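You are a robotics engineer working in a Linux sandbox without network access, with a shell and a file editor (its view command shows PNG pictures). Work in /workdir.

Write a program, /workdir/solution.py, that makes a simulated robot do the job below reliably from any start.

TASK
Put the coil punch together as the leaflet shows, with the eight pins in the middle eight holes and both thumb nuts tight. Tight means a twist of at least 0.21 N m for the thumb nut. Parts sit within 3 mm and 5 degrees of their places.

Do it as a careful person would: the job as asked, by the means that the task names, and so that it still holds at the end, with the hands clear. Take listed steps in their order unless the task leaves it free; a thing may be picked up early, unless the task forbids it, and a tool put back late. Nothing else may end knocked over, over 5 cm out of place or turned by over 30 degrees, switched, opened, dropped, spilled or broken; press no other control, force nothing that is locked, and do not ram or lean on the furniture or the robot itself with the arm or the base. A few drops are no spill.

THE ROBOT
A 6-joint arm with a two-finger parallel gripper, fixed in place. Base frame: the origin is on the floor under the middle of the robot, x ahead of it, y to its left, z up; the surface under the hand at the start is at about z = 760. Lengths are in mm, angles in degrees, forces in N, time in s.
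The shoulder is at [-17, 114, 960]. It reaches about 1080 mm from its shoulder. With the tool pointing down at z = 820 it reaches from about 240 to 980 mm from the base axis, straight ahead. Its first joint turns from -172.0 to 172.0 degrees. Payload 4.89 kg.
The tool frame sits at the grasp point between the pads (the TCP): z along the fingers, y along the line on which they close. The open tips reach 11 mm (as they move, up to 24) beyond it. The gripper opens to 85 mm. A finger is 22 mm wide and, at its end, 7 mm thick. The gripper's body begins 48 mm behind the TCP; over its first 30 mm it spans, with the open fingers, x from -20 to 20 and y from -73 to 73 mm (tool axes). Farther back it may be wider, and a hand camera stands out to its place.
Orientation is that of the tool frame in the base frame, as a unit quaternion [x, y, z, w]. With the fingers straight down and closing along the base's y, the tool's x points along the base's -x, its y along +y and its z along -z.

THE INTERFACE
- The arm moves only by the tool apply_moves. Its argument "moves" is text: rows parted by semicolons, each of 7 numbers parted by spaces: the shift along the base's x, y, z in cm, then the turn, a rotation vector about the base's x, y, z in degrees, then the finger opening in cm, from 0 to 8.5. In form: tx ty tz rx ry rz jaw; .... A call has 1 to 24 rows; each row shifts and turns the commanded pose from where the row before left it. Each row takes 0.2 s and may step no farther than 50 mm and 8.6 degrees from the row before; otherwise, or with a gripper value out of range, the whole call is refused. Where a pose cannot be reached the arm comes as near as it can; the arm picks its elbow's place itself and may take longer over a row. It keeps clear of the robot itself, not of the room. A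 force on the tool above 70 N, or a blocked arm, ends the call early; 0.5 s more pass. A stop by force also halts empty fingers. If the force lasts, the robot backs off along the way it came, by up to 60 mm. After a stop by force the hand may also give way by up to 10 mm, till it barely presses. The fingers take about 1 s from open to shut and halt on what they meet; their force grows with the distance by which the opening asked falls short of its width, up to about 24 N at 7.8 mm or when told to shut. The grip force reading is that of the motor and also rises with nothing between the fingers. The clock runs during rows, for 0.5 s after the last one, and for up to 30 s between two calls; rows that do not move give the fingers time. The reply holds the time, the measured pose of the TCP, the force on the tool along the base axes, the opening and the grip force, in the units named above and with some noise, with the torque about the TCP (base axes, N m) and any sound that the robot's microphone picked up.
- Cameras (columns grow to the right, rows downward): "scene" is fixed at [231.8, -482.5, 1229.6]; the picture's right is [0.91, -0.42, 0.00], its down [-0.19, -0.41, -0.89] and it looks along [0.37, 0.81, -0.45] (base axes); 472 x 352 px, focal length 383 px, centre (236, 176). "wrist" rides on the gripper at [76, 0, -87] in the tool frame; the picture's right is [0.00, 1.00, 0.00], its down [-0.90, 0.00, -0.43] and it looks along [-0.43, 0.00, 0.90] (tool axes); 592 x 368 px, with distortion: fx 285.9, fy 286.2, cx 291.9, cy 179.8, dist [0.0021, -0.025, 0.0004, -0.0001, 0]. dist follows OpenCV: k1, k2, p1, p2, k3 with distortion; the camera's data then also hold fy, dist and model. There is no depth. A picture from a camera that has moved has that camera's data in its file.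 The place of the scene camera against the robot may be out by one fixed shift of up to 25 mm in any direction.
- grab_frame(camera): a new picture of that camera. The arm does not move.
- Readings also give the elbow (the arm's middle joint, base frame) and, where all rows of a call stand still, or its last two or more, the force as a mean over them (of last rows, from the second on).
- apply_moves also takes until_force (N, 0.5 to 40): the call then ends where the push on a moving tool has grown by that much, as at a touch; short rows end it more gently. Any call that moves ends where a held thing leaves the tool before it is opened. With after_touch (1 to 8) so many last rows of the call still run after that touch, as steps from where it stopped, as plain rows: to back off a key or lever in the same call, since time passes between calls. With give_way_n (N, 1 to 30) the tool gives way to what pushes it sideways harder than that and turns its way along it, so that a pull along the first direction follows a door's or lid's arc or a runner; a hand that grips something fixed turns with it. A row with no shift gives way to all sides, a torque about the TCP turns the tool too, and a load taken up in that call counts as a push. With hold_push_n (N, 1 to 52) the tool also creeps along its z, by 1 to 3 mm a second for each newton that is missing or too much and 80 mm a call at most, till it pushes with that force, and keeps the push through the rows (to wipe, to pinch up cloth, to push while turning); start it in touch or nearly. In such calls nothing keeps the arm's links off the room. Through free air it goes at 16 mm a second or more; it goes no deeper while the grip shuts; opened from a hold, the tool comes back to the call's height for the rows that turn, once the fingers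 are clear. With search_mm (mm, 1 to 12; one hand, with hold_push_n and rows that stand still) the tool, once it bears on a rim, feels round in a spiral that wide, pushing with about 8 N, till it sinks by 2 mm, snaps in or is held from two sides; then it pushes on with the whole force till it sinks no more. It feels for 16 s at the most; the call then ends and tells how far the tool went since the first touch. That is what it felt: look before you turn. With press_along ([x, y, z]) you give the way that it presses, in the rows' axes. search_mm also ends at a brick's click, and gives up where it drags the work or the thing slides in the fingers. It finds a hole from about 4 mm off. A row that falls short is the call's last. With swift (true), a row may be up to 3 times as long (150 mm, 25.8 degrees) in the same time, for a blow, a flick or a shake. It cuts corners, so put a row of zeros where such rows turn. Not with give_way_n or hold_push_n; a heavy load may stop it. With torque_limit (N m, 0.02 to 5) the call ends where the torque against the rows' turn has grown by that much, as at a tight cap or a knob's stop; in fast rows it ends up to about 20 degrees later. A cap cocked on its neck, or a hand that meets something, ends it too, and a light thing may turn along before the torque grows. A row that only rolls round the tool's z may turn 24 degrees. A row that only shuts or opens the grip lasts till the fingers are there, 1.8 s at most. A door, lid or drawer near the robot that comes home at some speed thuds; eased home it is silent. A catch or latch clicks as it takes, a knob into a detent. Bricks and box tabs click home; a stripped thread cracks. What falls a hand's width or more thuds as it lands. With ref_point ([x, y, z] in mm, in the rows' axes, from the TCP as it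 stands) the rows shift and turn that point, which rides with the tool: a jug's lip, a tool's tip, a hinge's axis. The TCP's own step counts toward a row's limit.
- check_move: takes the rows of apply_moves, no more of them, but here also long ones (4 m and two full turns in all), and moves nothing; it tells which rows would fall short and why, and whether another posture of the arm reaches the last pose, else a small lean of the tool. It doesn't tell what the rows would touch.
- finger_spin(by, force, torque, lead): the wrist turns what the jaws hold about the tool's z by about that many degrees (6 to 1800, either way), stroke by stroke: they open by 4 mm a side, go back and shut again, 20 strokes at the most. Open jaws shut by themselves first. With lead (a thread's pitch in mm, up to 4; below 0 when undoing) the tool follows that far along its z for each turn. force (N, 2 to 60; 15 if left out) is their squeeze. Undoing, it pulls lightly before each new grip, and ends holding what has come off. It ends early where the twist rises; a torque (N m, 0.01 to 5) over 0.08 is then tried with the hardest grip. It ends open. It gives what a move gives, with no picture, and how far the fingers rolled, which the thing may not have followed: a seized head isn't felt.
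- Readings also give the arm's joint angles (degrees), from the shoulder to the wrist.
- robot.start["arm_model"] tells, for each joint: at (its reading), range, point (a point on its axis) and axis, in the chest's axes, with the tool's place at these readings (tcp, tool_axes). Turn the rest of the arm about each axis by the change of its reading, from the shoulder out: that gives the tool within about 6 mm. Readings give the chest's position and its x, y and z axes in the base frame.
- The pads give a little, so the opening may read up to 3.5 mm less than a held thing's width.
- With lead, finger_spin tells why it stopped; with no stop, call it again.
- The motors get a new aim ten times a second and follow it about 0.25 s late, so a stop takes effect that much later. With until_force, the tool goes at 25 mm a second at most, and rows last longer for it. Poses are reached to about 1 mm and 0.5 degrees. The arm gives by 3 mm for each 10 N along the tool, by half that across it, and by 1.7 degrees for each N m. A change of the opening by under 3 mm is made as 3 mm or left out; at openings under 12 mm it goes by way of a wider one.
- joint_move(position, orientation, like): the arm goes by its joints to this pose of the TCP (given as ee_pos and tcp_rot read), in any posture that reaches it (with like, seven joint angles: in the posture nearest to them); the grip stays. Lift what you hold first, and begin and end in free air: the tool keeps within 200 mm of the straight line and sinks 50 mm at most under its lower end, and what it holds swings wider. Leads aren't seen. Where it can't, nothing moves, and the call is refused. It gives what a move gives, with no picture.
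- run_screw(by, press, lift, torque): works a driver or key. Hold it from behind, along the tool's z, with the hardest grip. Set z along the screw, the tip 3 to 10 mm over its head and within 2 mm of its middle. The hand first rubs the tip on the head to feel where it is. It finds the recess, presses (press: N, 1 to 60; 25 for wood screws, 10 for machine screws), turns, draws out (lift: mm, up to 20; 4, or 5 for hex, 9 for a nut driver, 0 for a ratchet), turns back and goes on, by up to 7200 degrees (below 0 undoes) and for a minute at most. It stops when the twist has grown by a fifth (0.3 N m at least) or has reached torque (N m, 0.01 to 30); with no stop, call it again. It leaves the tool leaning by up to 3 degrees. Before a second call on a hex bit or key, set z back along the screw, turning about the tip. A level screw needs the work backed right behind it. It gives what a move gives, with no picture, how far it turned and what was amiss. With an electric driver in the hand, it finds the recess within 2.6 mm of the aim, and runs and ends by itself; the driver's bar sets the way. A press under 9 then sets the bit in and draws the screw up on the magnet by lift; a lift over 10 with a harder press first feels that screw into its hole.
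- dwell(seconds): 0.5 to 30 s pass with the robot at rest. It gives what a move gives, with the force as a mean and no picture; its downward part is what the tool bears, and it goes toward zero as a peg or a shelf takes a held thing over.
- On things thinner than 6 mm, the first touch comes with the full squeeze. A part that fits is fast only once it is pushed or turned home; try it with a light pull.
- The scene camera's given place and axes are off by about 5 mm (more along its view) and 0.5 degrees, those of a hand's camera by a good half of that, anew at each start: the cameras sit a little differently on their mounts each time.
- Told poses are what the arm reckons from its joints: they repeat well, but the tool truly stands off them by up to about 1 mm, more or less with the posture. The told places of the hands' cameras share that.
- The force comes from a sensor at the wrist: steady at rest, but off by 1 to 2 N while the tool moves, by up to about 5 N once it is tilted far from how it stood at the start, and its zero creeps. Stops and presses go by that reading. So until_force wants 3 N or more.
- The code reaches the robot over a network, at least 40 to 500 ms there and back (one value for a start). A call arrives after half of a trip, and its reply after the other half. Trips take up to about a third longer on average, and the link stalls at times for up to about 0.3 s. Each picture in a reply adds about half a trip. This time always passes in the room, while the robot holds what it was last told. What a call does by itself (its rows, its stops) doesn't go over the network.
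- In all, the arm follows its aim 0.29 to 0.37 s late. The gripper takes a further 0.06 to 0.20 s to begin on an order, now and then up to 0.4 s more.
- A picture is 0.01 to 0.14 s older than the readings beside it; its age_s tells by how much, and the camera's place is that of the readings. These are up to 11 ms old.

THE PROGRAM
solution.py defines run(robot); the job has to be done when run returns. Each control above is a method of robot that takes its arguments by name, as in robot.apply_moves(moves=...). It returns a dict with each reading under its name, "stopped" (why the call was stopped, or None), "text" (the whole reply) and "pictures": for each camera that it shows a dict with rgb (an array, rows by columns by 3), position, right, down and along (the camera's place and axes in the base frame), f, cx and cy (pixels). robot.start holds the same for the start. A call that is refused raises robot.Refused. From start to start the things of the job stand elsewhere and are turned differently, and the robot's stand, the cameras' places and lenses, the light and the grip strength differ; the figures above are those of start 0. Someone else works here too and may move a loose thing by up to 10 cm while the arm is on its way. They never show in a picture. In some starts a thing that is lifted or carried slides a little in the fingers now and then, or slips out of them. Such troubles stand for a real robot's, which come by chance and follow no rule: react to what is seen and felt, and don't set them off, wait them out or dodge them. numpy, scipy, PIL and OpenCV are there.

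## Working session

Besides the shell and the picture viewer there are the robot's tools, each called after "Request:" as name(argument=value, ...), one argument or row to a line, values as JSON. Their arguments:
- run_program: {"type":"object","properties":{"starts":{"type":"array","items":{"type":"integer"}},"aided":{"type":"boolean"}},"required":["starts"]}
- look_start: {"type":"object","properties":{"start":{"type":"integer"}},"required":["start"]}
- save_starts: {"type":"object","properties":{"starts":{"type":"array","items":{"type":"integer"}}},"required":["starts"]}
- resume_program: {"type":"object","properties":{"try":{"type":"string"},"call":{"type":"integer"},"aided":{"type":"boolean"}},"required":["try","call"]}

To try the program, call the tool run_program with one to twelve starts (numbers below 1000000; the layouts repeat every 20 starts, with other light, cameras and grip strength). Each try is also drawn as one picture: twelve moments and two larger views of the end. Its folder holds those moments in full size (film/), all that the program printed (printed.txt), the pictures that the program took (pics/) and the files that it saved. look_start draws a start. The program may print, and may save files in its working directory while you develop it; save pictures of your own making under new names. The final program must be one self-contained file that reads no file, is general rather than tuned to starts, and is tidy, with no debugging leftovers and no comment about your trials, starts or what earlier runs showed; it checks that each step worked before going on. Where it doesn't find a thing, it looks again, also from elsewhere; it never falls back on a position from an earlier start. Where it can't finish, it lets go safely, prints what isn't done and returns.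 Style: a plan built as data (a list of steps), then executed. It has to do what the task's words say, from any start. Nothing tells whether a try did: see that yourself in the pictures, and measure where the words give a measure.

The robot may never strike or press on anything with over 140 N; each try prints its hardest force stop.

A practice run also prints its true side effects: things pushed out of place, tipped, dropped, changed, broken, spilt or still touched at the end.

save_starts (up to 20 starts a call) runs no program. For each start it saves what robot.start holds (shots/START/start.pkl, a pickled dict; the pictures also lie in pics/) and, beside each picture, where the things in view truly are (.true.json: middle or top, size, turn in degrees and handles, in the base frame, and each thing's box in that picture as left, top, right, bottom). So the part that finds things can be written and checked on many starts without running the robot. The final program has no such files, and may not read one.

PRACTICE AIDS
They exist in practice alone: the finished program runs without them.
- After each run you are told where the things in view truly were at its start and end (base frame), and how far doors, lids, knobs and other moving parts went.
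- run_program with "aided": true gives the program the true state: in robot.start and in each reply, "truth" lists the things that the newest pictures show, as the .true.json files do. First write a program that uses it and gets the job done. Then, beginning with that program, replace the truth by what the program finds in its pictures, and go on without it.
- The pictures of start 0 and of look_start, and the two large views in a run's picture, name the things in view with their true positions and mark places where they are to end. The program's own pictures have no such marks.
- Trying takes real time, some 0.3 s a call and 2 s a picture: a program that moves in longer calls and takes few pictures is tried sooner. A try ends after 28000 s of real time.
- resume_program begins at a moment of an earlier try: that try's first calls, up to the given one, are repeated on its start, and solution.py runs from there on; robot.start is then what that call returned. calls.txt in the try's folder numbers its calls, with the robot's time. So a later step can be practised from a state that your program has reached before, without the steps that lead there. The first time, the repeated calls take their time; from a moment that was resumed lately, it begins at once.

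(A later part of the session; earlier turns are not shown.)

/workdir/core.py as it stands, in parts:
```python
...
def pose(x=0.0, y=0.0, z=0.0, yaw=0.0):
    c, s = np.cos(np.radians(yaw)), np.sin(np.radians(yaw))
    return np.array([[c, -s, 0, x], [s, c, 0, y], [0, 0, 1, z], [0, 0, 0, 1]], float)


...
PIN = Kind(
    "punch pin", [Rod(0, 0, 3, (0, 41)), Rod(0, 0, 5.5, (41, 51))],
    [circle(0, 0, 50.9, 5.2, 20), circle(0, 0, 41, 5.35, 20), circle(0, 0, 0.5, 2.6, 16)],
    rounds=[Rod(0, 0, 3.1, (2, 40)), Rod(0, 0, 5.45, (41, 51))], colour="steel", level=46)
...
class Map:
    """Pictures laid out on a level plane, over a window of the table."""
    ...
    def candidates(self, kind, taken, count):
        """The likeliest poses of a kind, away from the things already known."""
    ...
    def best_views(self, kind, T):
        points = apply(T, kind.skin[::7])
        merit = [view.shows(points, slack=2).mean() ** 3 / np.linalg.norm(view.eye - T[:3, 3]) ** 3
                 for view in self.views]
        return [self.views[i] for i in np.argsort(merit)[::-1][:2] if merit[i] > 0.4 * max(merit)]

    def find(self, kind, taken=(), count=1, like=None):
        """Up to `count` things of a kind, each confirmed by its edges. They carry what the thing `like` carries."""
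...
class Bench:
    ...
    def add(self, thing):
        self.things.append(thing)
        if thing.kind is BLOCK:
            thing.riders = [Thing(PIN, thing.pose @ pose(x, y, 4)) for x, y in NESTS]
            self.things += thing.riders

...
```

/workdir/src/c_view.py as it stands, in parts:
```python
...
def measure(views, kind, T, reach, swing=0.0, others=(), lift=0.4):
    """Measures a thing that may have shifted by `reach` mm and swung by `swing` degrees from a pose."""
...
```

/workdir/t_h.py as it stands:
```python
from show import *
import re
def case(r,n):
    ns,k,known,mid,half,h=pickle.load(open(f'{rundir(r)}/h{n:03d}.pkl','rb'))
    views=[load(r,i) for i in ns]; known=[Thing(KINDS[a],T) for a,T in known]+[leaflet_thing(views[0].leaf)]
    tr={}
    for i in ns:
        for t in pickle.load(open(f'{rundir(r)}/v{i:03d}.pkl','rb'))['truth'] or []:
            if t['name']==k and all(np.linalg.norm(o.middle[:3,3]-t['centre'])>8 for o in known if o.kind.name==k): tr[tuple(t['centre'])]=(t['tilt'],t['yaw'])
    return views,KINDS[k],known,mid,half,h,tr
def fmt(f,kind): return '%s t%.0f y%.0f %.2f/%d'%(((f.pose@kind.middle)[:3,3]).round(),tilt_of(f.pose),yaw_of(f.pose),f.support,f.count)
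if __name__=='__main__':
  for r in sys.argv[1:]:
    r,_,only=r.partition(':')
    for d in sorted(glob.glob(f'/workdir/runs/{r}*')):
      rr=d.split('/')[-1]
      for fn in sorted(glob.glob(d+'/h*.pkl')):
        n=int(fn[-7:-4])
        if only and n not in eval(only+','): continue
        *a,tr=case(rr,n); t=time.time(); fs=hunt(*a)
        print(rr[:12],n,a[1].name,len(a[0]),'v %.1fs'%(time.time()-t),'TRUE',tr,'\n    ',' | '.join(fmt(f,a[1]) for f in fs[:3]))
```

```bash
cd /workdir && OMP_NUM_THREADS=1 python show.py 055_start105 1 3 None 66 67 68 69 70 71 72 73 74; cat src/d1_find.py; grep -n "def trace_pin" -A32 src/c_view.py
```

```text
# ---------------------------------------------------------------- finding things

def bores(radius):
    return [Rod(x, 0, radius, (0, 1)) for x in (*HOLES, *POSTS)]


class Map:
    """Pictures laid out on a level plane, over a window of the table."""
    CELL = 2.0

    def __init__(self, views, low, high, leaflet):
        self.views, self.low, self.leaflet = views, np.array(low, float), leaflet
        axes = [np.arange(a, b, self.CELL) for a, b in zip(low, high)]
        self.xy = grid(*axes).reshape(len(axes[0]), len(axes[1]), 2)

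    @cached_property
    def weights(self):
        """How much each view counts in each cell: most where it looks straight down."""
        coarse = self.xy[::4, ::4]
        points = np.c_[coarse.reshape(-1, 2), np.full(coarse[..., 0].size, TABLE + 14)]
        out = []
        for view in self.views:
            rays = points - view.eye
            seen = view.shows(points, slack=4) & ~behind_leaflet(self.leaflet, view.eye, points)
            weight = seen * (rays[:, 2] ** 2 / (rays ** 2).sum(1)) ** 6 * (300 / rays[:, 2]) ** 2
            weight = weight.reshape(coarse.shape[:2]).astype(np.float32)
            weight = cv2.blur(cv2.erode(weight, np.ones((3, 3))), (2, 2))
            out.append(np.kron(weight, np.ones((4, 4), np.float32))[:len(self.xy), :self.xy.shape[1]])
        return out

    def layers(self, colour, height):
        """For each view that adds to the map: its weights, and the colour on the plane at that height."""
        points = np.dstack([self.xy, np.full(self.xy.shape[:2], TABLE + height)])
        for view, weight in zip(self.views, self.weights):
            if weight.any():
                window = ndimage.find_objects((weight > 0).astype(np.uint8))[0]
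                layer = np.zeros_like(weight)
                layer[window] = sample(view.colour(colour), view.project(points[window]))
                yield weight, layer

    def blend(self, colour, height):
        total = sum(weight * layer for weight, layer in self.layers(colour, height))
        return np.float32(total / (sum(self.weights) + 1e-9))

    def floor(self, things):
        """The points of bare table, and those with something on them that is none of these things."""
        xy = self.xy[::2, ::2].reshape(-1, 2)
        points = np.c_[xy, np.full(len(xy), TABLE + 2)]
        votes = np.zeros((len(xy), 3))
        for view, weight in zip(self.views, self.weights):
            weight = weight[::2, ::2].ravel()
            cells = np.flatnonzero(weight > 0)
            cells = cells[view.shows(points[cells], things, slack=5)]
            pixels = tuple(view.pixel(view.project(points[cells])).T)
            marked = np.maximum(view.colour("vivid"), view.colour("black"))[pixels]
            votes[cells] += weight[cells, None] * np.c_[view.colour("white")[pixels], marked, np.ones(len(cells))]
        for thing in things:
            votes[thing.covers(xy, 8)] = (1, 0, 1) if thing.pose[2, 3] < TABLE + 3 else 0
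        bare, foreign = (votes[:, :2] > 0.5 * votes[:, 2:]).T
        foreign = ndimage.binary_opening(foreign.reshape(self.xy[::2, ::2].shape[:2]), np.ones((2, 2))).ravel()
        return xy[bare], xy[foreign], xy[votes[:, 2] > 0]

    def stencil(self, kind, yaw):
        """Adds up the colour where the kind has it, and takes off what lies around."""
        offsets = span(kind.radius + 14, self.CELL)
        xy, T = grid(offsets, offsets).reshape(len(offsets), -1, 2), pose(yaw=yaw)
        on = under(T, kind.solids, xy)
        off = under(T, kind.solids, xy, 13) & ~under(T, kind.solids, xy, 5)
        if kind.bare:
            on, off = on & ~under(T, kind.bare, xy), off | under(T, kind.bare, xy, -3)
        if kind.colour == "hole":
            on = under(T, bores(3), xy)
            off = under(T, [Box(both(112), both(14), (0, 1))], xy) & ~under(T, bores(5.5), xy)
        return np.float32(on / on.sum() - off / off.sum())

    def candidates(self, kind, taken, count):
        """The likeliest poses of a kind, away from the things already known."""
        layer = self.blend(kind.colour, kind.rests[0] + kind.level)
        for thing in taken:
            layer[thing.covers(self.xy, 4)] = 0
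        yaws = np.arange(*kind.yaws) if not kind.is_round else kind.yaws
        best, heading = np.full(layer.shape, -1, np.float32), np.zeros(layer.shape)
        for yaw in yaws:
            score = cv2.filter2D(layer, -1, self.stencil(kind, yaw), borderType=cv2.BORDER_CONSTANT)
            heading[score > best] = yaw
            best = np.maximum(best, score)
        for _ in range(count):
            cell = np.unravel_index(best.argmax(), best.shape)
            if best[cell] < 0.25:
                return
            yield pose(*self.xy[cell], TABLE, heading[cell]), float(best[cell])
            best[np.linalg.norm(self.xy - self.xy[cell], axis=-1) < 25] = 0

    def best_views(self, kind, T):
        points = apply(T, kind.skin[::7])
        merit = [view.shows(points, slack=2).mean() ** 3 / np.linalg.norm(view.eye - T[:3, 3]) ** 3
                 for view in self.views]
        return [self.views[i] for i in np.argsort(merit)[::-1][:2] if merit[i] > 0.4 * max(merit)]

    def find(self, kind, taken=(), count=1, like=None):
        """Up to `count` things of a kind, each confirmed by its edges. They carry what the thing `like` carries."""
        found = []
        for T, score in self.candidates(kind, taken, count + 2):
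            views = self.best_views(kind, T)
            flips = (0, 180) if kind in (STRIPPER, CARRIER, BASE) else (0,)
            guesses = [T @ pose(z=rest, yaw=flip) for rest in kind.rests for flip in flips] if views else []
            fits = [measure(views, kind, guess, 10, 5, like.riders_at(guess) if like else (), 2) for guess in guesses]
            fit = max(fits, key=lambda f: f.support, default=None)
            if fit and fit.good(0.45):
                fit.pose[2, 3] = TABLE + min(kind.rests, key=lambda rest: abs(TABLE + rest - fit.pose[2, 3]))
                found.append((fit.support * score, Thing(kind, fit.pose)))
        things = []
        for _, thing in sorted(found, key=lambda entry: -entry[0]):
            if len(things) < count and all(apart(thing.pose, other.pose) > kind.radius for other in things):
                things.append(thing)
        return things


def behind_leaflet(leaflet, eye, points, margin=12):
    """Which points the leaflet hides from the eye, or has right behind them."""
    back = inv(leaflet.pose @ turn(x=90 - SHEET_LEAN))
    eye, points = apply(back, eye), apply(back, points)
    share = eye[2] / (eye[2] - points[:, 2] + 1e-9)
    x, y, _ = (eye + (points - eye) * share[:, None]).T
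    return ((share > 0) & (share < 1.02) & (abs(x) < SHEET_SIZE[0] / 2 + margin)
            & (y > 0) & (y < SHEET_SIZE[1] + margin))


228:def trace_pin(views, T, spread, others=()):
229-    """Fits a fallen pin by its gleam, as its outline fades into its shadow. Freedoms: x, y, z, tilt, heading."""
230-    along, across = np.arange(-5, 58, 2.0) / 51, span(7.5, 1.25)
231-    gleam = ramp(abs(across) - np.where(along > 0.8, 3.8, 1.8)[:, None], 0.8, -0.8) * (abs(along - 0.5) < 0.5)[:, None]
232-    rows = [view.shows(apply(T, np.outer(along, (0, 0, 51))), others, -0.5) for view in views]
233-    usable = [(view, seen) for view, seen in zip(views, rows) if seen.mean() > 0.4]
234-    if not usable:
235-        return Fit(T, 0.0, 0)
236-    best = np.r_[(T @ PIN.middle)[:3, 3], tilt_of(T), np.degrees(np.arctan2(T[1, 2], T[0, 2]))]
237-    dice = np.random.default_rng(0)
238-    for scale in 0.7 ** np.arange(10):
239-        trials = best + np.vstack([np.zeros(5), dice.normal(size=(150, 5))]) * spread * scale
240-        middle, (tilt, heading) = trials[:, :3], np.radians(trials[:, 3:].T)
241-        half = 25.5 * np.c_[np.sin(tilt) * np.cos(heading), np.sin(tilt) * np.sin(heading), np.cos(tilt)]
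242-        scores = []
243-        for view, seen in usable:
244-            side = np.cross(half, middle - view.eye)
245-            side /= np.linalg.norm(side, axis=1, keepdims=True)
246-            marks = (middle - half, middle + half, middle + half + side)
247-            tip, head, edge = (view.project(mark)[:, None, None] for mark in marks)
248-            uv = tip + (head - tip) * along[seen, None, None] + (edge - head) * across[:, None]
249-            light = sample(view.colour("steel"), uv.reshape(len(trials), -1, 2))
250-            wanted = gleam[seen].ravel() - gleam[seen].mean()
251-            scores.append(light @ wanted / len(wanted) / wanted.std() / np.hypot(light.std(1), 0.08))
252-        score = np.average(scores, 0, [seen.sum() for _, seen in usable])
253-        best = trials[score.argmax()]
254-    found = pose(*best[:3], best[4]) @ turn(y=best[3]) @ inv(PIN.middle)
255-    return Fit(found, float(score.max()), 2 * sum(seen.sum() for _, seen in usable))
256-
257-
258-def level_pivot(kind, T):
259-    """The middle of a thing at a pose, with level axes, in the thing's frame."""
260-    return inv(T) @ pose(*(T @ kind.middle)[:3, 3])
```

```bash
cd /workdir && cat src/f_bench.py
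```

```text
# ---------------------------------------------------------------- the bench

STOCK = {BASE: 1, TRAY: 1, BLOCK: 1, CARRIER: 1, STRIPPER: 1, BAR: 1, STOP: 1, NUT: 2, SPRING: 2}


class Bench:
    """What is known of the table: the leaflet, the things of the job, bare cloth and foreign things."""

    def __init__(self, leaflet):
        self.leaflet, self.things = leaflet, []
        self.bare, self.foreign = np.zeros((0, 2)), np.zeros((0, 2))

    def all_of(self, *kinds):
        return [thing for thing in self.things if thing.kind in kinds]

    @property
    def base(self):
        return self.all_of(BASE)[0]

    def loose(self, *kinds):
        return [thing for thing in self.all_of(*kinds) if thing not in self.base.riders]

    def others(self, thing):
        """The things that may hide a part of this one."""
        return [other for other in self.things * (thing.kind is not STUD)
                if other is not thing and apart(other.pose, thing.pose) < other.kind.radius + thing.kind.radius + 80]

    def add(self, thing):
        self.things.append(thing)
        if thing.kind is BLOCK:
            thing.riders = [Thing(PIN, thing.pose @ pose(x, y, 4)) for x, y in NESTS]
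            self.things += thing.riders

    def empty_nests(self):
        block = self.all_of(BLOCK)[0]
        nests = [block.pose @ pose(x, y, 4) for x, y in NESTS]
        return [nest for nest in nests if all(apart(nest, pin.pose) > 10 for pin in block.riders)]

    def detach(self, thing):
        for other in self.things:
            other.riders = [rider for rider in other.riders if rider is not thing]

    def take_stock(self, chart):
        """Adds the things that are still missing, and tells whether all are there now."""
        for kind, count in STOCK.items():
            missing = count - len(self.all_of(kind))
            for thing in chart.find(kind, self.things, missing) if missing else ():
                self.add(thing)
        return all(len(self.all_of(kind)) == count for kind, count in STOCK.items())

    def note_floor(self, chart):
        bare, foreign, seen = chart.floor(self.things)
        if len(seen):
            fresh = cKDTree(seen)
            self.bare, self.foreign = (np.vstack([old[fresh.query(old)[0] > 3], new])
                                       for old, new in ((self.bare, bare), (self.foreign, foreign)))

    def obstacles(self, without=()):
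        points = [thing.skin for thing in self.things + [self.leaflet] if thing not in without]
        points += [np.c_[self.foreign, np.full(len(self.foreign), TABLE + z)] for z in (4, 12, 20)]
        return cKDTree(np.vstack(points), balanced_tree=False)

    def room(self, things):
        """A function that tells how far points are from these things, from foreign ones and from the cloth's edge."""
        low, high, cell = self.bare.min(0) - 60, self.bare.max(0) + 60, 4.0
        shape = tuple(((high - low) / cell).astype(int) + 1)

        def cells(points):
            return tuple(np.moveaxis(np.clip(np.rint((points[..., :2] - low) / cell), 0, np.array(shape) - 1), -1, 0)
                         .astype(int))

        free = np.zeros(shape, bool)
        free[cells(self.bare)] = True
        free = ndimage.binary_closing(free, iterations=5)
        for points in [self.foreign, self.leaflet.skin] + [thing.skin for thing in things]:
            free[cells(points)] = False
        distance = cell * ndimage.distance_transform_edt(free)
        return lambda points: distance[cells(points)]


def gap(obstacles, points, poses, most=30.0):
    """How near these points of the tool's frame come to an obstacle, at any of the poses."""
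    moved = np.vstack([apply(T, points) for T in poses])
    return min(most, obstacles.query(moved, distance_upper_bound=most)[0].min())


def headroom(obstacles, points):
    """How far these points are above the obstacles right under them."""
    low = points[points[:, 2] < points[:, 2].min() + 130]
    near = obstacles.data[obstacles.query_ball_point(low.mean(0), 220)]
    pairs = cKDTree(low[:, :2]).sparse_distance_matrix(cKDTree(near[:, :2]), 3.6, output_type="ndarray")
    return (low[pairs["i"], 2] - near[pairs["j"], 2]).min(initial=30)


# ---------------------------------------------------------------- room for the tray

FRONT = pose(y=-133)        # where the tray stands, in the base's frame, before it is slid in
CORRIDOR = Kind("way of the tray", [Box(both(74), (-190, -70), (0, 1)), Box(both(26), (-220, -190), (0, 1))])
SLEDGE = Kind("underside of the base", [Box(both(125), both(65), (0, 1))])
DRAG_RADIUS = 105.0         # how far from its middle the friction under the base acts


def dragged(T, post, shift):
    """The poses through which the base goes while one of its posts is pulled along."""
    poses, count = [T], int(np.ceil(np.linalg.norm(shift) / 15))
    step = np.asarray(shift) / count
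    for _ in range(count):
        T = poses[-1]
        x, y, _ = lever = T[:3, :3] @ (post, ROW, 0)
        swing = np.degrees((x * step[1] - y * step[0]) / (DRAG_RADIUS ** 2 + lever @ lever))
        poses.append(pose(*T[:3, 3] + lever + step, yaw_of(T) + swing) @ pose(-post, -ROW))
    return poses


def drag_plans(start, room):
    """Series of pulls on the base that leave room before its slot, as (cost, pulls, poses passed)."""
    rim = SLEDGE.footprint[(abs(SLEDGE.footprint[:, :2]) > (117, 57)).any(1)]
    least = np.minimum(room(apply(start, rim)) - 4, 20)
    plans = [(0.0, [], [start])]
    for wanted in (12, 28, 28):
        yield sorted((plan for plan in plans if room(apply(plan[2][-1], CORRIDOR.footprint)).min() >= wanted),
                     key=lambda plan: plan[0])
        longer = []
        for cost, pulls, passed in plans:
            for post, heading in grid(POSTS, np.arange(0, 360, 30)):
                for length in (30, 60, 100, 150):
                    shift = pose(yaw=heading)[:3, 0] * length
                    poses = dragged(passed[-1], post, shift)
                    if any((room(apply(T, rim)) < least).any() for T in poses):
                        break
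                    longer.append((cost + length, pulls + [(post, shift)], passed + poses))
        plans = longer


# ---------------------------------------------------------------- grips

@dataclass(eq=False)
class Grip:
    tool: np.ndarray        # the tool's pose in the part's frame
    width: float
    opening: float          # before taking and after letting go
    cost: float


def grips(width, tips, spots=((0, 0),), yaws=(0, 180), leans=(0,), room=12.0, cost=0.0, cants=(0,), lying=SAME):
    """Grips with the fingertips at that height, for a part that lies so. At yaw 0 the fingers close along y.

    A lean turns the hand about that line; a cant tilts the line itself.
    """
    found = []
    for (x, y), yaw, lean, cant in product(spots, yaws, leans, cants):
        height = tips + 5 + 11 * np.sin(np.radians(abs(lean))) + (width + room) / 2 * np.sin(np.radians(abs(cant)))
        tool = pose(x, y, height, yaw) @ DOWN @ turn(x=cant) @ turn(y=lean) @ pose(z=5 - fingertip(width))
        found.append(Grip(inv(lying) @ tool, width, width + room, cost + abs(lean) / 5 + abs(cant)))
    return found


def edge_grips(kind, thickness, height):
    """Grips by the faces of a slab that stands on either long edge; its middle is at that height of the part."""
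    return [grip for T in (kind.tipped(roll=90), kind.tipped(roll=-90))
            for grip in grips(thickness, 15, [apply(T, (x, 0, height))[:2] for x, _ in MIDDLE], cants=(0, *CANTS),
                              lying=T)]


def turns(yaws, reversible=None):
    flips = [SAME] + ([nudged(SAME, (0, 0, 0, 180, 0, 0), reversible.middle)] if reversible else [])
    return [flip @ pose(yaw=yaw) for flip in flips for yaw in yaws]


ROUND = tuple(range(0, 360, 20))
LEANS = (0, -15, 15, -30, 30, -45, 45, -60, 60)
CANTS = (-10, 10, -20, 20)
HANDLE, MIDDLE, ASIDE = [(0, -72.5)], [(0, 0), (-20, 0), (20, 0)], [(0, 0), (0, -9), (0, 9)]
ALONG = MIDDLE + [(x, 0) for x in (-45, 45, -70, 70)]

# For each part: the turns that leave it the same, and the grips to fit it with.
TURNS = {TRAY: [SAME], STOP: turns((0, 180), STOP), STRIPPER: [SAME], CARRIER: [SAME], BAR: turns((0, 180)),
         SPRING: turns(ROUND, SPRING), NUT: turns(ROUND), PIN: turns(ROUND)}
GRIPS = {TRAY: grips(13, 9, HANDLE, (-90,), room=16) + grips(13, 9, HANDLE, (90,), room=16, cost=15),
         STOP: grips(20, 5, yaws=(90, -90)),
         STRIPPER: grips(34, -1) + grips(34, 1.2, cost=10), CARRIER: grips(34, 1.2),
         BAR: grips(28, 8, [(25, 0)], (180,)) + grips(28, 8, [(-25, 0)], (0,)) + grips(28, 8, cost=10),
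         SPRING: grips(18, 13, yaws=ROUND[::2]), NUT: grips(30, 3, yaws=ROUND[::2]),
         PIN: grips(11, 42.5, [(3, 0)], (180,)) + grips(11, 42.5, [(3, 0)], (0,), cost=5)}

# How a small part lies on its side, and the leaning grips with which it can be stood up from there.
LYING = {PIN: PIN.tipped(86.5), SPRING: SPRING.tipped(90), STOP: STOP.tipped(90), NUT: NUT.tipped(90)}
RIGHTING = {PIN: grips(11, 0.5, [(17.5, 0)], (180,), (-15, -20), room=9, lying=LYING[PIN]),
            SPRING: grips(17, 1, [(2, 0)], (180,), (-30,), lying=LYING[SPRING]),
            STOP: grips(56, 1, [(4, 0)], (180,), (-30,), lying=LYING[STOP]),
            NUT: grips(30, 3, [(5, 0)], (180,), (-30,), lying=LYING[NUT])}

# The grips that merely move a part.
MOVING_GRIPS = {
    TRAY: grips(13, 9, HANDLE, (90, -90), LEANS, room=16)
    + grips(3, 7, [(73, 0), (-73, 0), (73, 35), (-73, 35), (73, -35), (-73, -35)], (90, -90), LEANS, 18, 8)
    + grips(3, 7, [(0, 55), (50, 55), (-50, 55), (45, -55), (-45, -55)], (0, 180), LEANS, 18, 8),
    STOP: grips(20, 5, yaws=(90, -90), leans=LEANS) + grips(56, 5, leans=LEANS, cost=6) + RIGHTING[STOP]
    + grips(56, 5, [(-6, 0), (6, 0)], cost=9) + grips(56, 5, [(-6, 0), (6, 0)], cost=9, lying=LYING[STOP])
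    + grips(20, 8, [(0, 0), (0, -18), (0, 18)], (90, -90), LEANS[:5], cost=6, lying=LYING[STOP]),
    STRIPPER: grips(34, 1.2, MIDDLE, leans=LEANS) + grips(34, -7, MIDDLE, leans=LEANS, cants=CANTS)
    + grips(34, 1.2, ALONG[3:], leans=LEANS[:5], cost=15),
    CARRIER: grips(34, 1.2, MIDDLE, leans=LEANS) + grips(34, -3, MIDDLE, leans=LEANS, cants=CANTS)
    + grips(34, 1.2, ALONG[3:], leans=LEANS[:5], cost=15) + edge_grips(CARRIER, 12, 6),
    BAR: grips(28, 8, MIDDLE, leans=LEANS) + grips(28, 2, MIDDLE, leans=LEANS, cants=CANTS)
    + grips(28, 8, ALONG[3:], leans=LEANS[:5], cost=15) + edge_grips(BAR, 10, 16),
    SPRING: grips(18, 7, yaws=(0,), leans=LEANS) + grips(18, 7, [(-7, 0), (7, 0)], (0,), cost=9) + RIGHTING[SPRING]
    + grips(17, 2, leans=LEANS[:5], room=9, lying=LYING[SPRING])
    + grips(25, 2, ASIDE, (90, -90), room=9, cost=5, lying=LYING[SPRING]),
    NUT: grips(30, 3, yaws=(0,), leans=LEANS) + RIGHTING[NUT] + grips(30, 5, leans=LEANS[:5], lying=LYING[NUT])
    + grips(30, 1, [(-2, 0)], (180,), (-30,), lying=NUT.tipped(180)) + grips(30, 2, yaws=(0,), lying=NUT.tipped(180)),
    PIN: RIGHTING[PIN] + grips(11, 0.5, [(17.5, 0), (25, 0)], room=8, cost=4, lying=LYING[PIN])
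    + grips(6, 0.5, [(0, 0), (-15, 0), (-25, 0)], room=8, cost=8, lying=LYING[PIN])
    + grips(51, 0.3, ASIDE, (90, -90), room=10, cost=15, lying=LYING[PIN])
    + grips(11, -5, [(19, 0)], leans=LEANS[3:], room=9, lying=LYING[PIN])
    + grips(6, -6, [(0, 0), (-16, 0)], leans=LEANS[3:], room=9, cost=4, lying=LYING[PIN])}
POST_GRIPS = grips(8, 57, room=24)
RAKING_GRIPS = grips(0, 0, yaws=ROUND, leans=(0, 25, 45), room=0)


def squared_up(kind, T):
    """A fitted pose, made exact where the thing rests flat on the table or the deck. Round things have x downward."""
    if kind.is_round:
        T = T @ pose(yaw=np.degrees(np.arctan2(-T[2, 1], -T[2, 0])))
    restings = [SAME, LYING.get(kind, SAME), NUT.tipped(180) if kind is NUT else SAME]
    ground, resting = min(((T @ same @ inv(resting), resting) for resting in restings for same in TURNS[kind]),
                          key=lambda pair: round(tilt_of(pair[0])))
    if tilt_of(ground) > (2.5 if kind.is_long else 4.5 if kind is TRAY else 9):
        return T
    x, y, z = ground[:3, 3]
    level = min(np.add(TABLE, (*kind.rests, DECK)), key=lambda level: abs(level - z))
    return pose(x, y, level if abs(level - z) < 3.5 else z, yaw_of(ground)) @ resting
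```

View /workdir/v/s.png

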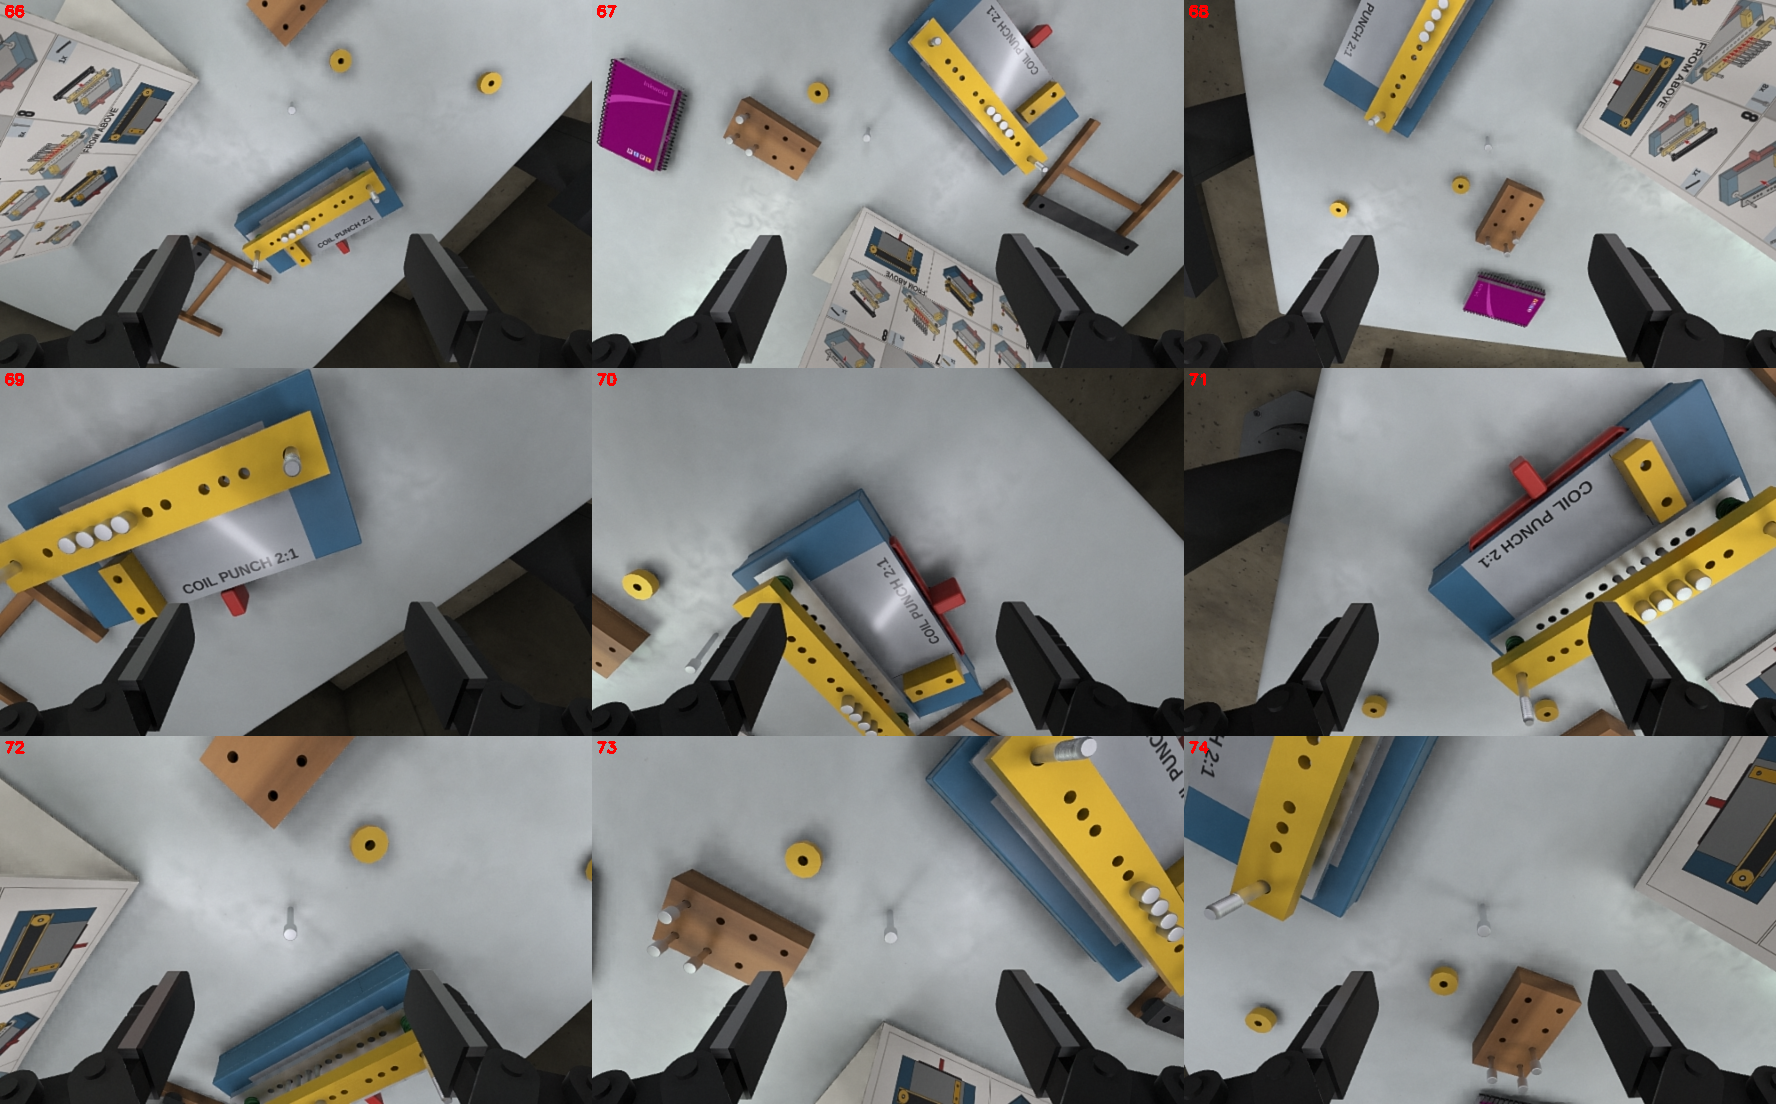

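```bash
cd /workdir && sed -n 1,227p src/c_view.py
```

```text
# ---------------------------------------------------------------- pictures

def told_pose(picture):
    T = np.eye(4)
    axes = np.array([picture["right"], picture["down"], picture["along"]], float).T
    T[:3, :3] = Rotation.from_matrix(axes).as_matrix()
    T[:3, 3] = picture["position"]
    return T


def ramp(value, low, high):
    return np.clip((value - low) / (high - low), 0, 1).astype(np.float32)


def sample(image, uv, how=cv2.INTER_LINEAR):
    """The image's values at a two-dimensional array of pixel positions."""
    uv = uv.astype(np.float32)
    return cv2.remap(image, uv[..., 0], uv[..., 1], how, borderMode=cv2.BORDER_REPLICATE)


class View:
    """A picture of the hand camera. `mount` is the camera's pose in the tool's frame."""

    def __init__(self, picture, tool, mount, opening):
        self.rgb = np.asarray(picture["rgb"], np.float32)
        self.tool, self.pose, self.opening = tool, tool @ mount, opening
        self.load = None        # what the fingers hold
        self.focal = np.array([picture["f"], picture.get("fy", picture["f"])])
        self.centre = np.array([picture["cx"], picture["cy"]])
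        self.dist = np.array(picture.get("dist", np.zeros(5)), float)

    @property
    def eye(self):
        return self.pose[:3, 3]

    def project(self, points):
        q = (points - self.eye) @ self.pose[:3, :3]
        depth = np.maximum(q[..., 2], 1e-3)
        x, y = np.clip(q[..., 0] / depth, -1.4, 1.4), np.clip(q[..., 1] / depth, -1.0, 1.0)
        k1, k2, p1, p2, k3 = self.dist
        r = x * x + y * y
        gain = 1 + r * (k1 + r * (k2 + r * k3))
        bent = np.stack([x * gain + 2 * p1 * x * y + p2 * (r + 2 * x * x),
                         y * gain + p1 * (r + 2 * y * y) + 2 * p2 * x * y], -1)
        return bent * self.focal + self.centre

    def inside(self, uv, margin=3):
        return ((uv > margin) & (uv < np.array(self.rgb.shape[1::-1]) - 1 - margin)).all(-1)

    def pixel(self, uv):
        """Row and column of the nearest pixels."""
        return np.clip(np.rint(uv[..., ::-1]), 0, np.array(self.rgb.shape[:2]) - 1).astype(np.int32)

    def rays(self, uv):
        lens = np.array([[self.focal[0], 0, self.centre[0]], [0, self.focal[1], self.centre[1]], [0, 0, 1]])
        flat = cv2.undistortPoints(np.asarray(uv, float).reshape(-1, 1, 2), lens, self.dist)[:, 0]
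        return np.c_[flat, np.ones(len(flat))] @ self.pose[:3, :3].T

    def shows(self, points, things=(), slack=0.8):
        """Which points lie in the picture, clear of the fingers, of their load and of these things."""
        seen = self.inside(self.project(points))
        covers = [(self.tool, hand(self.opening)[3:])]
        covers += [(thing.pose, thing.kind.solids) for thing in (self.load, *things) if thing]
        for T, solids in covers:
            seen[seen] = ~hidden(T, solids, self.eye, points[seen], slack)
        return seen

    def silhouette(self, T, solids, grow):
        """The pixels on and next to solids at a pose."""
        height, width = self.rgb.shape[:2]
        rays = self.rays(grid(np.arange(0.5, height, 2), np.arange(0.5, width, 2))[:, ::-1])
        mask = hidden(T, solids, self.eye, self.eye + 1500 * rays, grow)
        return np.kron(mask.reshape(height // 2, -1), np.ones((2, 2), bool))

    @cached_property
    def fingers(self):
        return self.silhouette(self.tool, hand(self.opening)[3:], 4)

    def balanced(self):
        """The picture with the cloth on the table made white."""
        pixels = self.rgb[::4, ::4].reshape(-1, 3) + 1
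        bright, pale = pixels.max(1), pixels.min(1) / pixels.max(1)
        cloth = (pale > 0.75) & (bright < 250) & (bright > 0.6 * np.percentile(bright, 90))
        white = np.median(pixels[cloth], 0) if cloth.sum() > 100 else np.full(3, np.percentile(bright, 90))
        return cv2.GaussianBlur(self.rgb, (0, 0), 0.6) / white.astype(np.float32)

    @cached_property
    def palette(self):
        """For each colour, how well every pixel has it, from 0 to 255."""
        hue, saturation, value = cv2.split(cv2.cvtColor(self.balanced(), cv2.COLOR_RGB2HSV))
        vivid = ramp(saturation, 0.22, 0.4) * ramp(value * saturation, 0.04, 0.09)

        def near(middle, half):
            return vivid * ramp(abs(wrap(hue - middle)), half + 3, half - 3)

        around = cv2.morphologyEx(value, cv2.MORPH_CLOSE, np.ones((41, 41), np.uint8)) + 0.02
        close_by = cv2.morphologyEx(value, cv2.MORPH_CLOSE, np.ones((15, 15), np.uint8)) + 0.02
        size = int(17 * self.focal[0] / (self.eye[2] - TABLE - 20)) | 1
        beside = cv2.morphologyEx(value, cv2.MORPH_OPEN, cv2.getStructuringElement(cv2.MORPH_ELLIPSE, (size, size)))
        shares = {"red": near(0, 14), "brown": near(25, 10), "yellow": near(52, 16), "green": near(130, 35),
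                  "blue": near(205, 22), "vivid": vivid * ramp(saturation, 0.35, 0.45),
                  "dark": ramp(value / around, 0.75, 0.45) * (1 - vivid),
                  "hole": ramp(value / close_by, 0.85, 0.55) * ramp(close_by, 0.4, 0.55),
                  "steel": ramp(value - beside, 0.04, 0.16) * ramp(saturation, 0.3, 0.15) * ramp(value, 0.4, 0.6),
                  "white": ramp(value, 0.45, 0.6) * ramp(saturation, 0.25, 0.15), "black": ramp(value, 0.35, 0.25)}
        return {name: np.uint8(255 * share + 0.5) for name, share in shares.items()}

    def colour(self, name):
        """How well every pixel has that colour, from 0 to 1."""
        return self.palette[name] / np.float32(255)

    @cached_property
    def slopes(self):
        """Per pixel, relative to brightness: the colour's structure tensor and the grey's gradient."""
        smooth = cv2.GaussianBlur(self.rgb, (0, 0), 0.9)
        scale = 8 * (smooth.mean(2, keepdims=True) + 25)
        dx, dy = cv2.Sobel(smooth, -1, 1, 0) / scale, cv2.Sobel(smooth, -1, 0, 1) / scale
        return np.dstack([(dx * dx).mean(2), (dx * dy).mean(2), (dy * dy).mean(2), dx.mean(2), dy.mean(2)])


# ---------------------------------------------------------------- fitting edges

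@dataclass
class Fit:
    pose: np.ndarray
    support: float      # share of the visible edge samples that lie on an edge of the picture
    count: int          # visible samples

    def good(self, support=0.5, count=20):
        return self.support >= support and self.count >= count


class Outline:
    """The edge samples of a kind at a pose that a view shows, with their normals in the picture."""

    def __init__(self, view, kind, T, others=()):
        edges = kind.seen_from(apply(inv(T), view.eye))
        world = apply(T, edges[:, :3])
        keep = view.shows(world, others) & ~hidden(T, kind.solids, view.eye, world, -0.7)
        edges, world = edges[keep], world[keep]
        self.view, self.points, self.hole = view, edges[:, :3], edges[:, 6] > 0
        self.uv = view.project(world)
        along = view.project(world + 0.1 * edges[:, 3:6] @ T[:3, :3].T) - self.uv
        self.along = along / (np.linalg.norm(along, axis=1, keepdims=True) + 1e-9)
        self.normal = self.along[:, ::-1] * [-1, 1]

    def jacobian(self, T, pivot):
        """Pixels per step of the part's six freedoms."""
        steps = [self.view.project(apply(nudged(T, step, pivot), self.points)) for step in 0.05 * np.eye(6)]
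        return (np.stack(steps, -1) - self.uv[..., None]) / 0.05

    def response(self, uv):
        """How much of an edge of the right direction each sample meets at these pixels, from 0 to 1."""
        rows, columns = np.moveaxis(self.view.pixel(uv), -1, 0)
        xx, xy, yy, gx, gy = np.moveaxis(self.view.slopes[rows, columns], -1, 0)
        nx, ny = self.normal.T.astype(np.float32)
        across = np.maximum(xx * nx * nx + 2 * xy * nx * ny + yy * ny * ny, 0)
        strength = np.where(self.hole, gx * nx + gy * ny, np.sqrt(across))
        strength = np.maximum(strength - 0.7 * np.sqrt(np.maximum(xx + yy - across, 0)), 0)
        return strength / (strength + 0.05)

    def match(self, reach):
        """Seeks the edge along each normal. Gives the offsets in pixels and where there is one."""
        offsets = span(reach + 1.5, 0.25)
        uv = self.uv[:, None] + self.normal[:, None] * offsets[:, None]
        profile = np.mean([sample(self.view.rgb, uv + side * self.along[:, None], cv2.INTER_CUBIC)
                           for side in (-0.7, 0, 0.7)], axis=0)
        slope = 4 * ndimage.gaussian_filter1d(profile, 2, axis=1, order=1)
        slope = np.where(self.hole[:, None], slope.mean(2), np.sqrt((slope ** 2).mean(2)))
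        a, b, c = slope[:, :-2], slope[:, 1:-1], slope[:, 2:]
        peaks = (b > a) & (b >= c) & (b > 1.5 + 0.015 * profile.mean((1, 2))[:, None])
        peaks &= abs(offsets[1:-1]) <= reach
        best = (peaks * np.sqrt(abs(b)) * np.exp(-(offsets[1:-1] / reach) ** 2)).argmax(1)
        a, b, c, found = (table[np.arange(len(best)), best] for table in (a, b, c, peaks))
        return offsets[best + 1] + 0.125 * (a - c) / np.minimum(a - 2 * b + c, -1e-6), found


def outlines(views, kind, T, others=()):
    every = (Outline(view, kind, T, others) for view in views)
    return [outline for outline in every if len(outline.uv) >= 4]


def sweep(views, kind, T, ranges, others=(), pivot=SAME):
    """Tries all poses within the ranges of the six freedoms, and gives the one that meets most edges."""
    seen = outlines(views, kind, T, others)
    if not seen:
        return T
    jacobians = [outline.jacobian(T, pivot) for outline in seen]
    gain = np.percentile(np.linalg.norm(np.vstack(jacobians), axis=1), 80, axis=0)
    step = np.minimum(1.5 / np.maximum(gain, 1e-3), 3.0)
    while np.prod(2 * np.ceil(np.asarray(ranges) / step) + 1) > 12000:
        step *= 1.1
    trials = grid(*map(span, ranges, step)).astype(np.float32)
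    score = 0
    for outline, J in zip(seen, jacobians):
        flat, uv = J.reshape(-1, 6).T.astype(np.float32), outline.uv.astype(np.float32)
        score += np.concatenate([outline.response(uv + (some @ flat).reshape(len(some), -1, 2)).sum(1)
                                 for some in np.array_split(trials, len(trials) // 500 + 1)])
    far = (trials / np.maximum(ranges, 1e-3)) ** 2
    return nudged(T, trials[np.argmax(score * (1 - 0.04 * far.sum(1)))], pivot)


def robust_step(J, miss, at, spread, scale):
    """The step that best explains the misses; `at` is the way come so far from the prior."""
    prior = np.diag(1 / np.maximum(spread, 1e-4) ** 2)
    step = np.zeros(len(at))
    for _ in range(5):
        weight = 1 / (1 + ((miss - J @ step) / scale) ** 2) ** 2 / 0.5 ** 2
        step = np.linalg.solve(J.T @ (J * weight[:, None]) + prior, J.T @ (miss * weight) - prior @ at)
    return step


def refine(views, kind, T, spread, others=(), pivot=SAME, prior=None):
    """Fits the pose to the edges nearby; `spread` is how far each freedom may be from the prior."""
    prior = T if prior is None else prior
    for reach in (3.0, 2.5, 1.5, 1.5):
        seen = outlines(views, kind, T, others)
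        if not seen:
            return Fit(T, 0.0, 0)
        miss, found = map(np.concatenate, zip(*[outline.match(reach) for outline in seen]))
        J = np.vstack([np.einsum("nc,nck->nk", o.normal, o.jacobian(T, pivot)) for o in seen])
        at = six_of(inv(prior @ pivot) @ T @ pivot)
        step = robust_step(J[found], miss[found], at, np.asarray(spread, float), reach / 2)
        T = nudged(T, step, pivot)
    return Fit(T, float(np.mean(found & (abs(miss - J @ step) < 0.7))), len(miss))
```

```bash
cd /workdir && sed -n 256,344p src/c_view.py; cat > t_up.py <<'E'
from t_h import *
r='055_start105'
for n in (66,72,75,104,110,113,230):
    views,kind,known,mid,half,h,tr=case(r,n); t=time.time()
    m=Map(views,np.subtract(mid,half),np.add(mid,half),known[-1])
    c=list(m.candidates(PIN,known,4))
    print(n,[(T[:2,3],round(s,2)) for T,s in c])
    for T,s in c:
        vs=m.best_views(PIN,T)
        if vs:
            f=measure(vs,PIN,T,10,5,(),2); print('    ',fmt(f,PIN),len(vs))
    print('  find',[f.pose[:3,3] for f in m.find(PIN,known)],'%.1f'%(time.time()-t))
E
OMP_NUM_THREADS=1 python t_up.py
```

```text
def level_pivot(kind, T):
    """The middle of a thing at a pose, with level axes, in the thing's frame."""
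    return inv(T) @ pose(*(T @ kind.middle)[:3, 3])


def measure(views, kind, T, reach, swing=0.0, others=(), lift=0.4):
    """Measures a thing that may have shifted by `reach` mm and swung by `swing` degrees from a pose."""
    if kind is PIN and tilt_of(T) > 20:
        return trace_pin(views, T, (reach / 2, reach / 2, 0, 0, swing), others)
    swing = 0.0 if kind.is_round and abs(T[2, 2]) > 0.99 else swing
    T = sweep(views, kind, T, (reach, reach, 0, 0, 0, swing), others, level_pivot(kind, T))
    return refine(views, kind, T, (3, 3, lift, 0, 0, 3 if swing else 0), others, level_pivot(kind, T))


def calibrate(views, T, mount):
    """Fits the camera's mount along with the base's pose. Gives both."""
    spread = np.array([5, 5, 0, 0, 0, 3, 4, 4, 4, 0.6, 0.6, 0.6])
    alone = [refine([view], BASE, sweep([view], BASE, T, (13, 13, 0, 0, 0, 2)), (5, 5, 5, 1, 1, 3))
             for view in views]
    usable = [(view, fit.pose) for view, fit in zip(views, alone) if fit.good(0.55, 120)]
    if len(usable) < 3:
        raise Trouble("the base is not seen well enough to calibrate the camera")
    spots = [Outline(view, BASE, found) for view, found in usable]

    def pixels(change):
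        for view in views:
            view.pose = view.tool @ mount @ motion(change[6:])
        return np.concatenate([o.view.project(apply(T @ motion(change[:6]), o.points)).ravel() for o in spots])

    seen, change = np.concatenate([o.uv.ravel() for o in spots]), np.zeros(12)
    for scale in (30, 5, 1, 0.5):
        now = pixels(change)
        J = np.stack([pixels(change + step) - now for step in 0.01 * np.eye(12)], 1) / 0.01
        change = change + robust_step(J, seen - now, change, spread, scale)
    if np.median(abs(seen - pixels(change))) > 0.6:
        raise Trouble("the views of the base do not agree")
    return mount @ motion(change[6:]), T @ motion(change[:6])


# ---------------------------------------------------------------- the leaflet

def sheet_points(step, margin=0.0):
    """Points of the leaflet on its sheet, and in the frame of its foot on the table."""
    width, height = SHEET_SIZE
    flat = grid(span(width / 2 + margin - step, step), np.arange(step / 2, height + margin, step))
    lean = np.radians(SHEET_LEAN)
    return flat, np.c_[flat[:, 0], flat[:, 1] * np.sin(lean), flat[:, 1] * np.cos(lean)]


def find_leaflet(views, middle, reach, step, swing, count):
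    """Correlates the layout of the drawings with the pictures. Gives the best pose and its score."""
    flat, points = sheet_points(count)
    ink = np.any([(abs(flat - box[:2]) < box[2:]).all(1) for box in DRAWINGS], axis=0).astype(np.float32)
    shifts = grid(span(reach[0], step), span(reach[1], step), [0])
    best = (middle, -1.0)
    lights = [cv2.GaussianBlur(np.minimum(view.balanced().min(2), 1), (0, 0), 2.5) for view in views]
    for angle in span(swing, step / 3):
        T = middle @ pose(yaw=angle)
        world = apply(T, points)
        total = np.zeros((len(shifts), len(points)), np.float32)
        weight = np.zeros_like(total)
        for view, light in zip(views, lights):
            uv = view.project(world + shifts[:, None])
            seen = view.inside(uv) & ~view.fingers[tuple(np.moveaxis(view.pixel(uv), -1, 0))]
            total += seen * sample(light, uv)
            weight += seen
        seen = weight > 0
        n = np.maximum(seen.sum(1, keepdims=True), 1)
        light = total / np.maximum(weight, 1)
        light, dark = seen * (light - light.sum(1, keepdims=True) / n), seen * (ink - (seen @ ink)[:, None] / n)
        score = -(light * dark).sum(1) / np.sqrt((light ** 2).sum(1) * (dark ** 2).sum(1) + 1e-6)
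        score *= np.sqrt(seen.mean(1))
        if score.max() > best[1]:
            best = (shifted(T, shifts[score.argmax()]), float(score.max()))
    return best


def leaflet_thing(T):
    """The leaflet as an obstacle: the sheet, and the room of its stand behind it."""
    width, height = SHEET_SIZE
    lean = np.radians(SHEET_LEAN)
    levels = np.linspace(0, height, 21)
    stairs = [Box(both(width / 2), (a * np.sin(lean), b * np.sin(lean) + 8), (a * np.cos(lean), b * np.cos(lean)))
              for a, b in zip(levels, levels[1:])]
    return Thing(Kind("leaflet", stairs + [Box(both(width / 2), (0, 190), (0, 3))], colour="print"), T)


66 [(array([677.9, 209.2]), 0.57), (array([815.9, 307.2]), 0.36), (array([805.9, 241.2]), 0.31), (array([825.9, 357.2]), 0.28)]
     [677. 210. 783.] t0 y0 0.78/147 2
     [827. 312. 788.] t0 y0 0.47/160 2
     [813. 243. 783.] t0 y0 0.38/156 2
     [837. 351. 786.] t0 y0 0.49/159 2
  find [array([677.2, 209.8, 760. ])] 0.6
72 [(array([678.4, 209.5]), 0.57)]
     [677. 209. 786.] t0 y-0 0.83/159 2
  find [array([677.3, 209.3, 760. ])] 0.2
75 [(array([870., 593.]), 0.57), (array([678., 211.]), 0.52), (array([814., 299.]), 0.45), (array([840., 437.]), 0.45)]
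     [883. 587. 788.] t0 y0 0.44/163 2
     [676. 209. 786.] t0 y0 0.82/148 2
     [827. 310. 786.] t0 y0 0.43/159 2
     [852. 439. 784.] t0 y-0 0.42/163 2
  find [array([676.2, 208.8, 760. ])] 2.5
104 [(array([677.9, 209.2]), 0.52), (array([815.9, 307.2]), 0.4), (array([821.9, 337.2]), 0.31), (array([805.9, 241.2]), 0.29)]
     [677. 209. 783.] t0 y0 0.84/147 2
     [827. 311. 787.] t0 y0 0.41/160 2
     [831. 327. 787.] t0 y-0 0.49/159 2
     [814. 243. 786.] t0 y0 0.38/156 2
  find [array([677. , 209.3, 760. ])] 0.5
110 [(array([679.2, 210. ]), 0.59)]
     [677. 209. 786.] t0 y0 0.79/159 2
  find [array([677.2, 209.4, 760. ])] 0.2
113 [(array([872., 591.]), 0.56), (array([678., 211.]), 0.53), (array([840., 439.]), 0.48), (array([868., 561.]), 0.44)]
     [885. 589. 786.] t0 y0 0.43/162 2
     [676. 209. 786.] t0 y0 0.75/148 2
     [852. 442. 782.] t0 y-0 0.40/161 2
     [881. 570. 784.] t0 y0 0.44/163 2
  find [array([676.5, 208.9, 760. ])] 2.5
230 [(array([870., 593.]), 0.53), (array([678., 211.]), 0.51), (array([868., 561.]), 0.49), (array([814., 299.]), 0.45)]
     [885. 583. 785.] t0 y0 0.45/163 2
     [677. 209. 785.] t0 y0 0.77/147 2
     [881. 569. 784.] t0 y0 0.48/163 2
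     [824. 307. 785.] t0 y-0 0.41/159 2
  find [array([677.1, 208.8, 760. ])] 2.4
```

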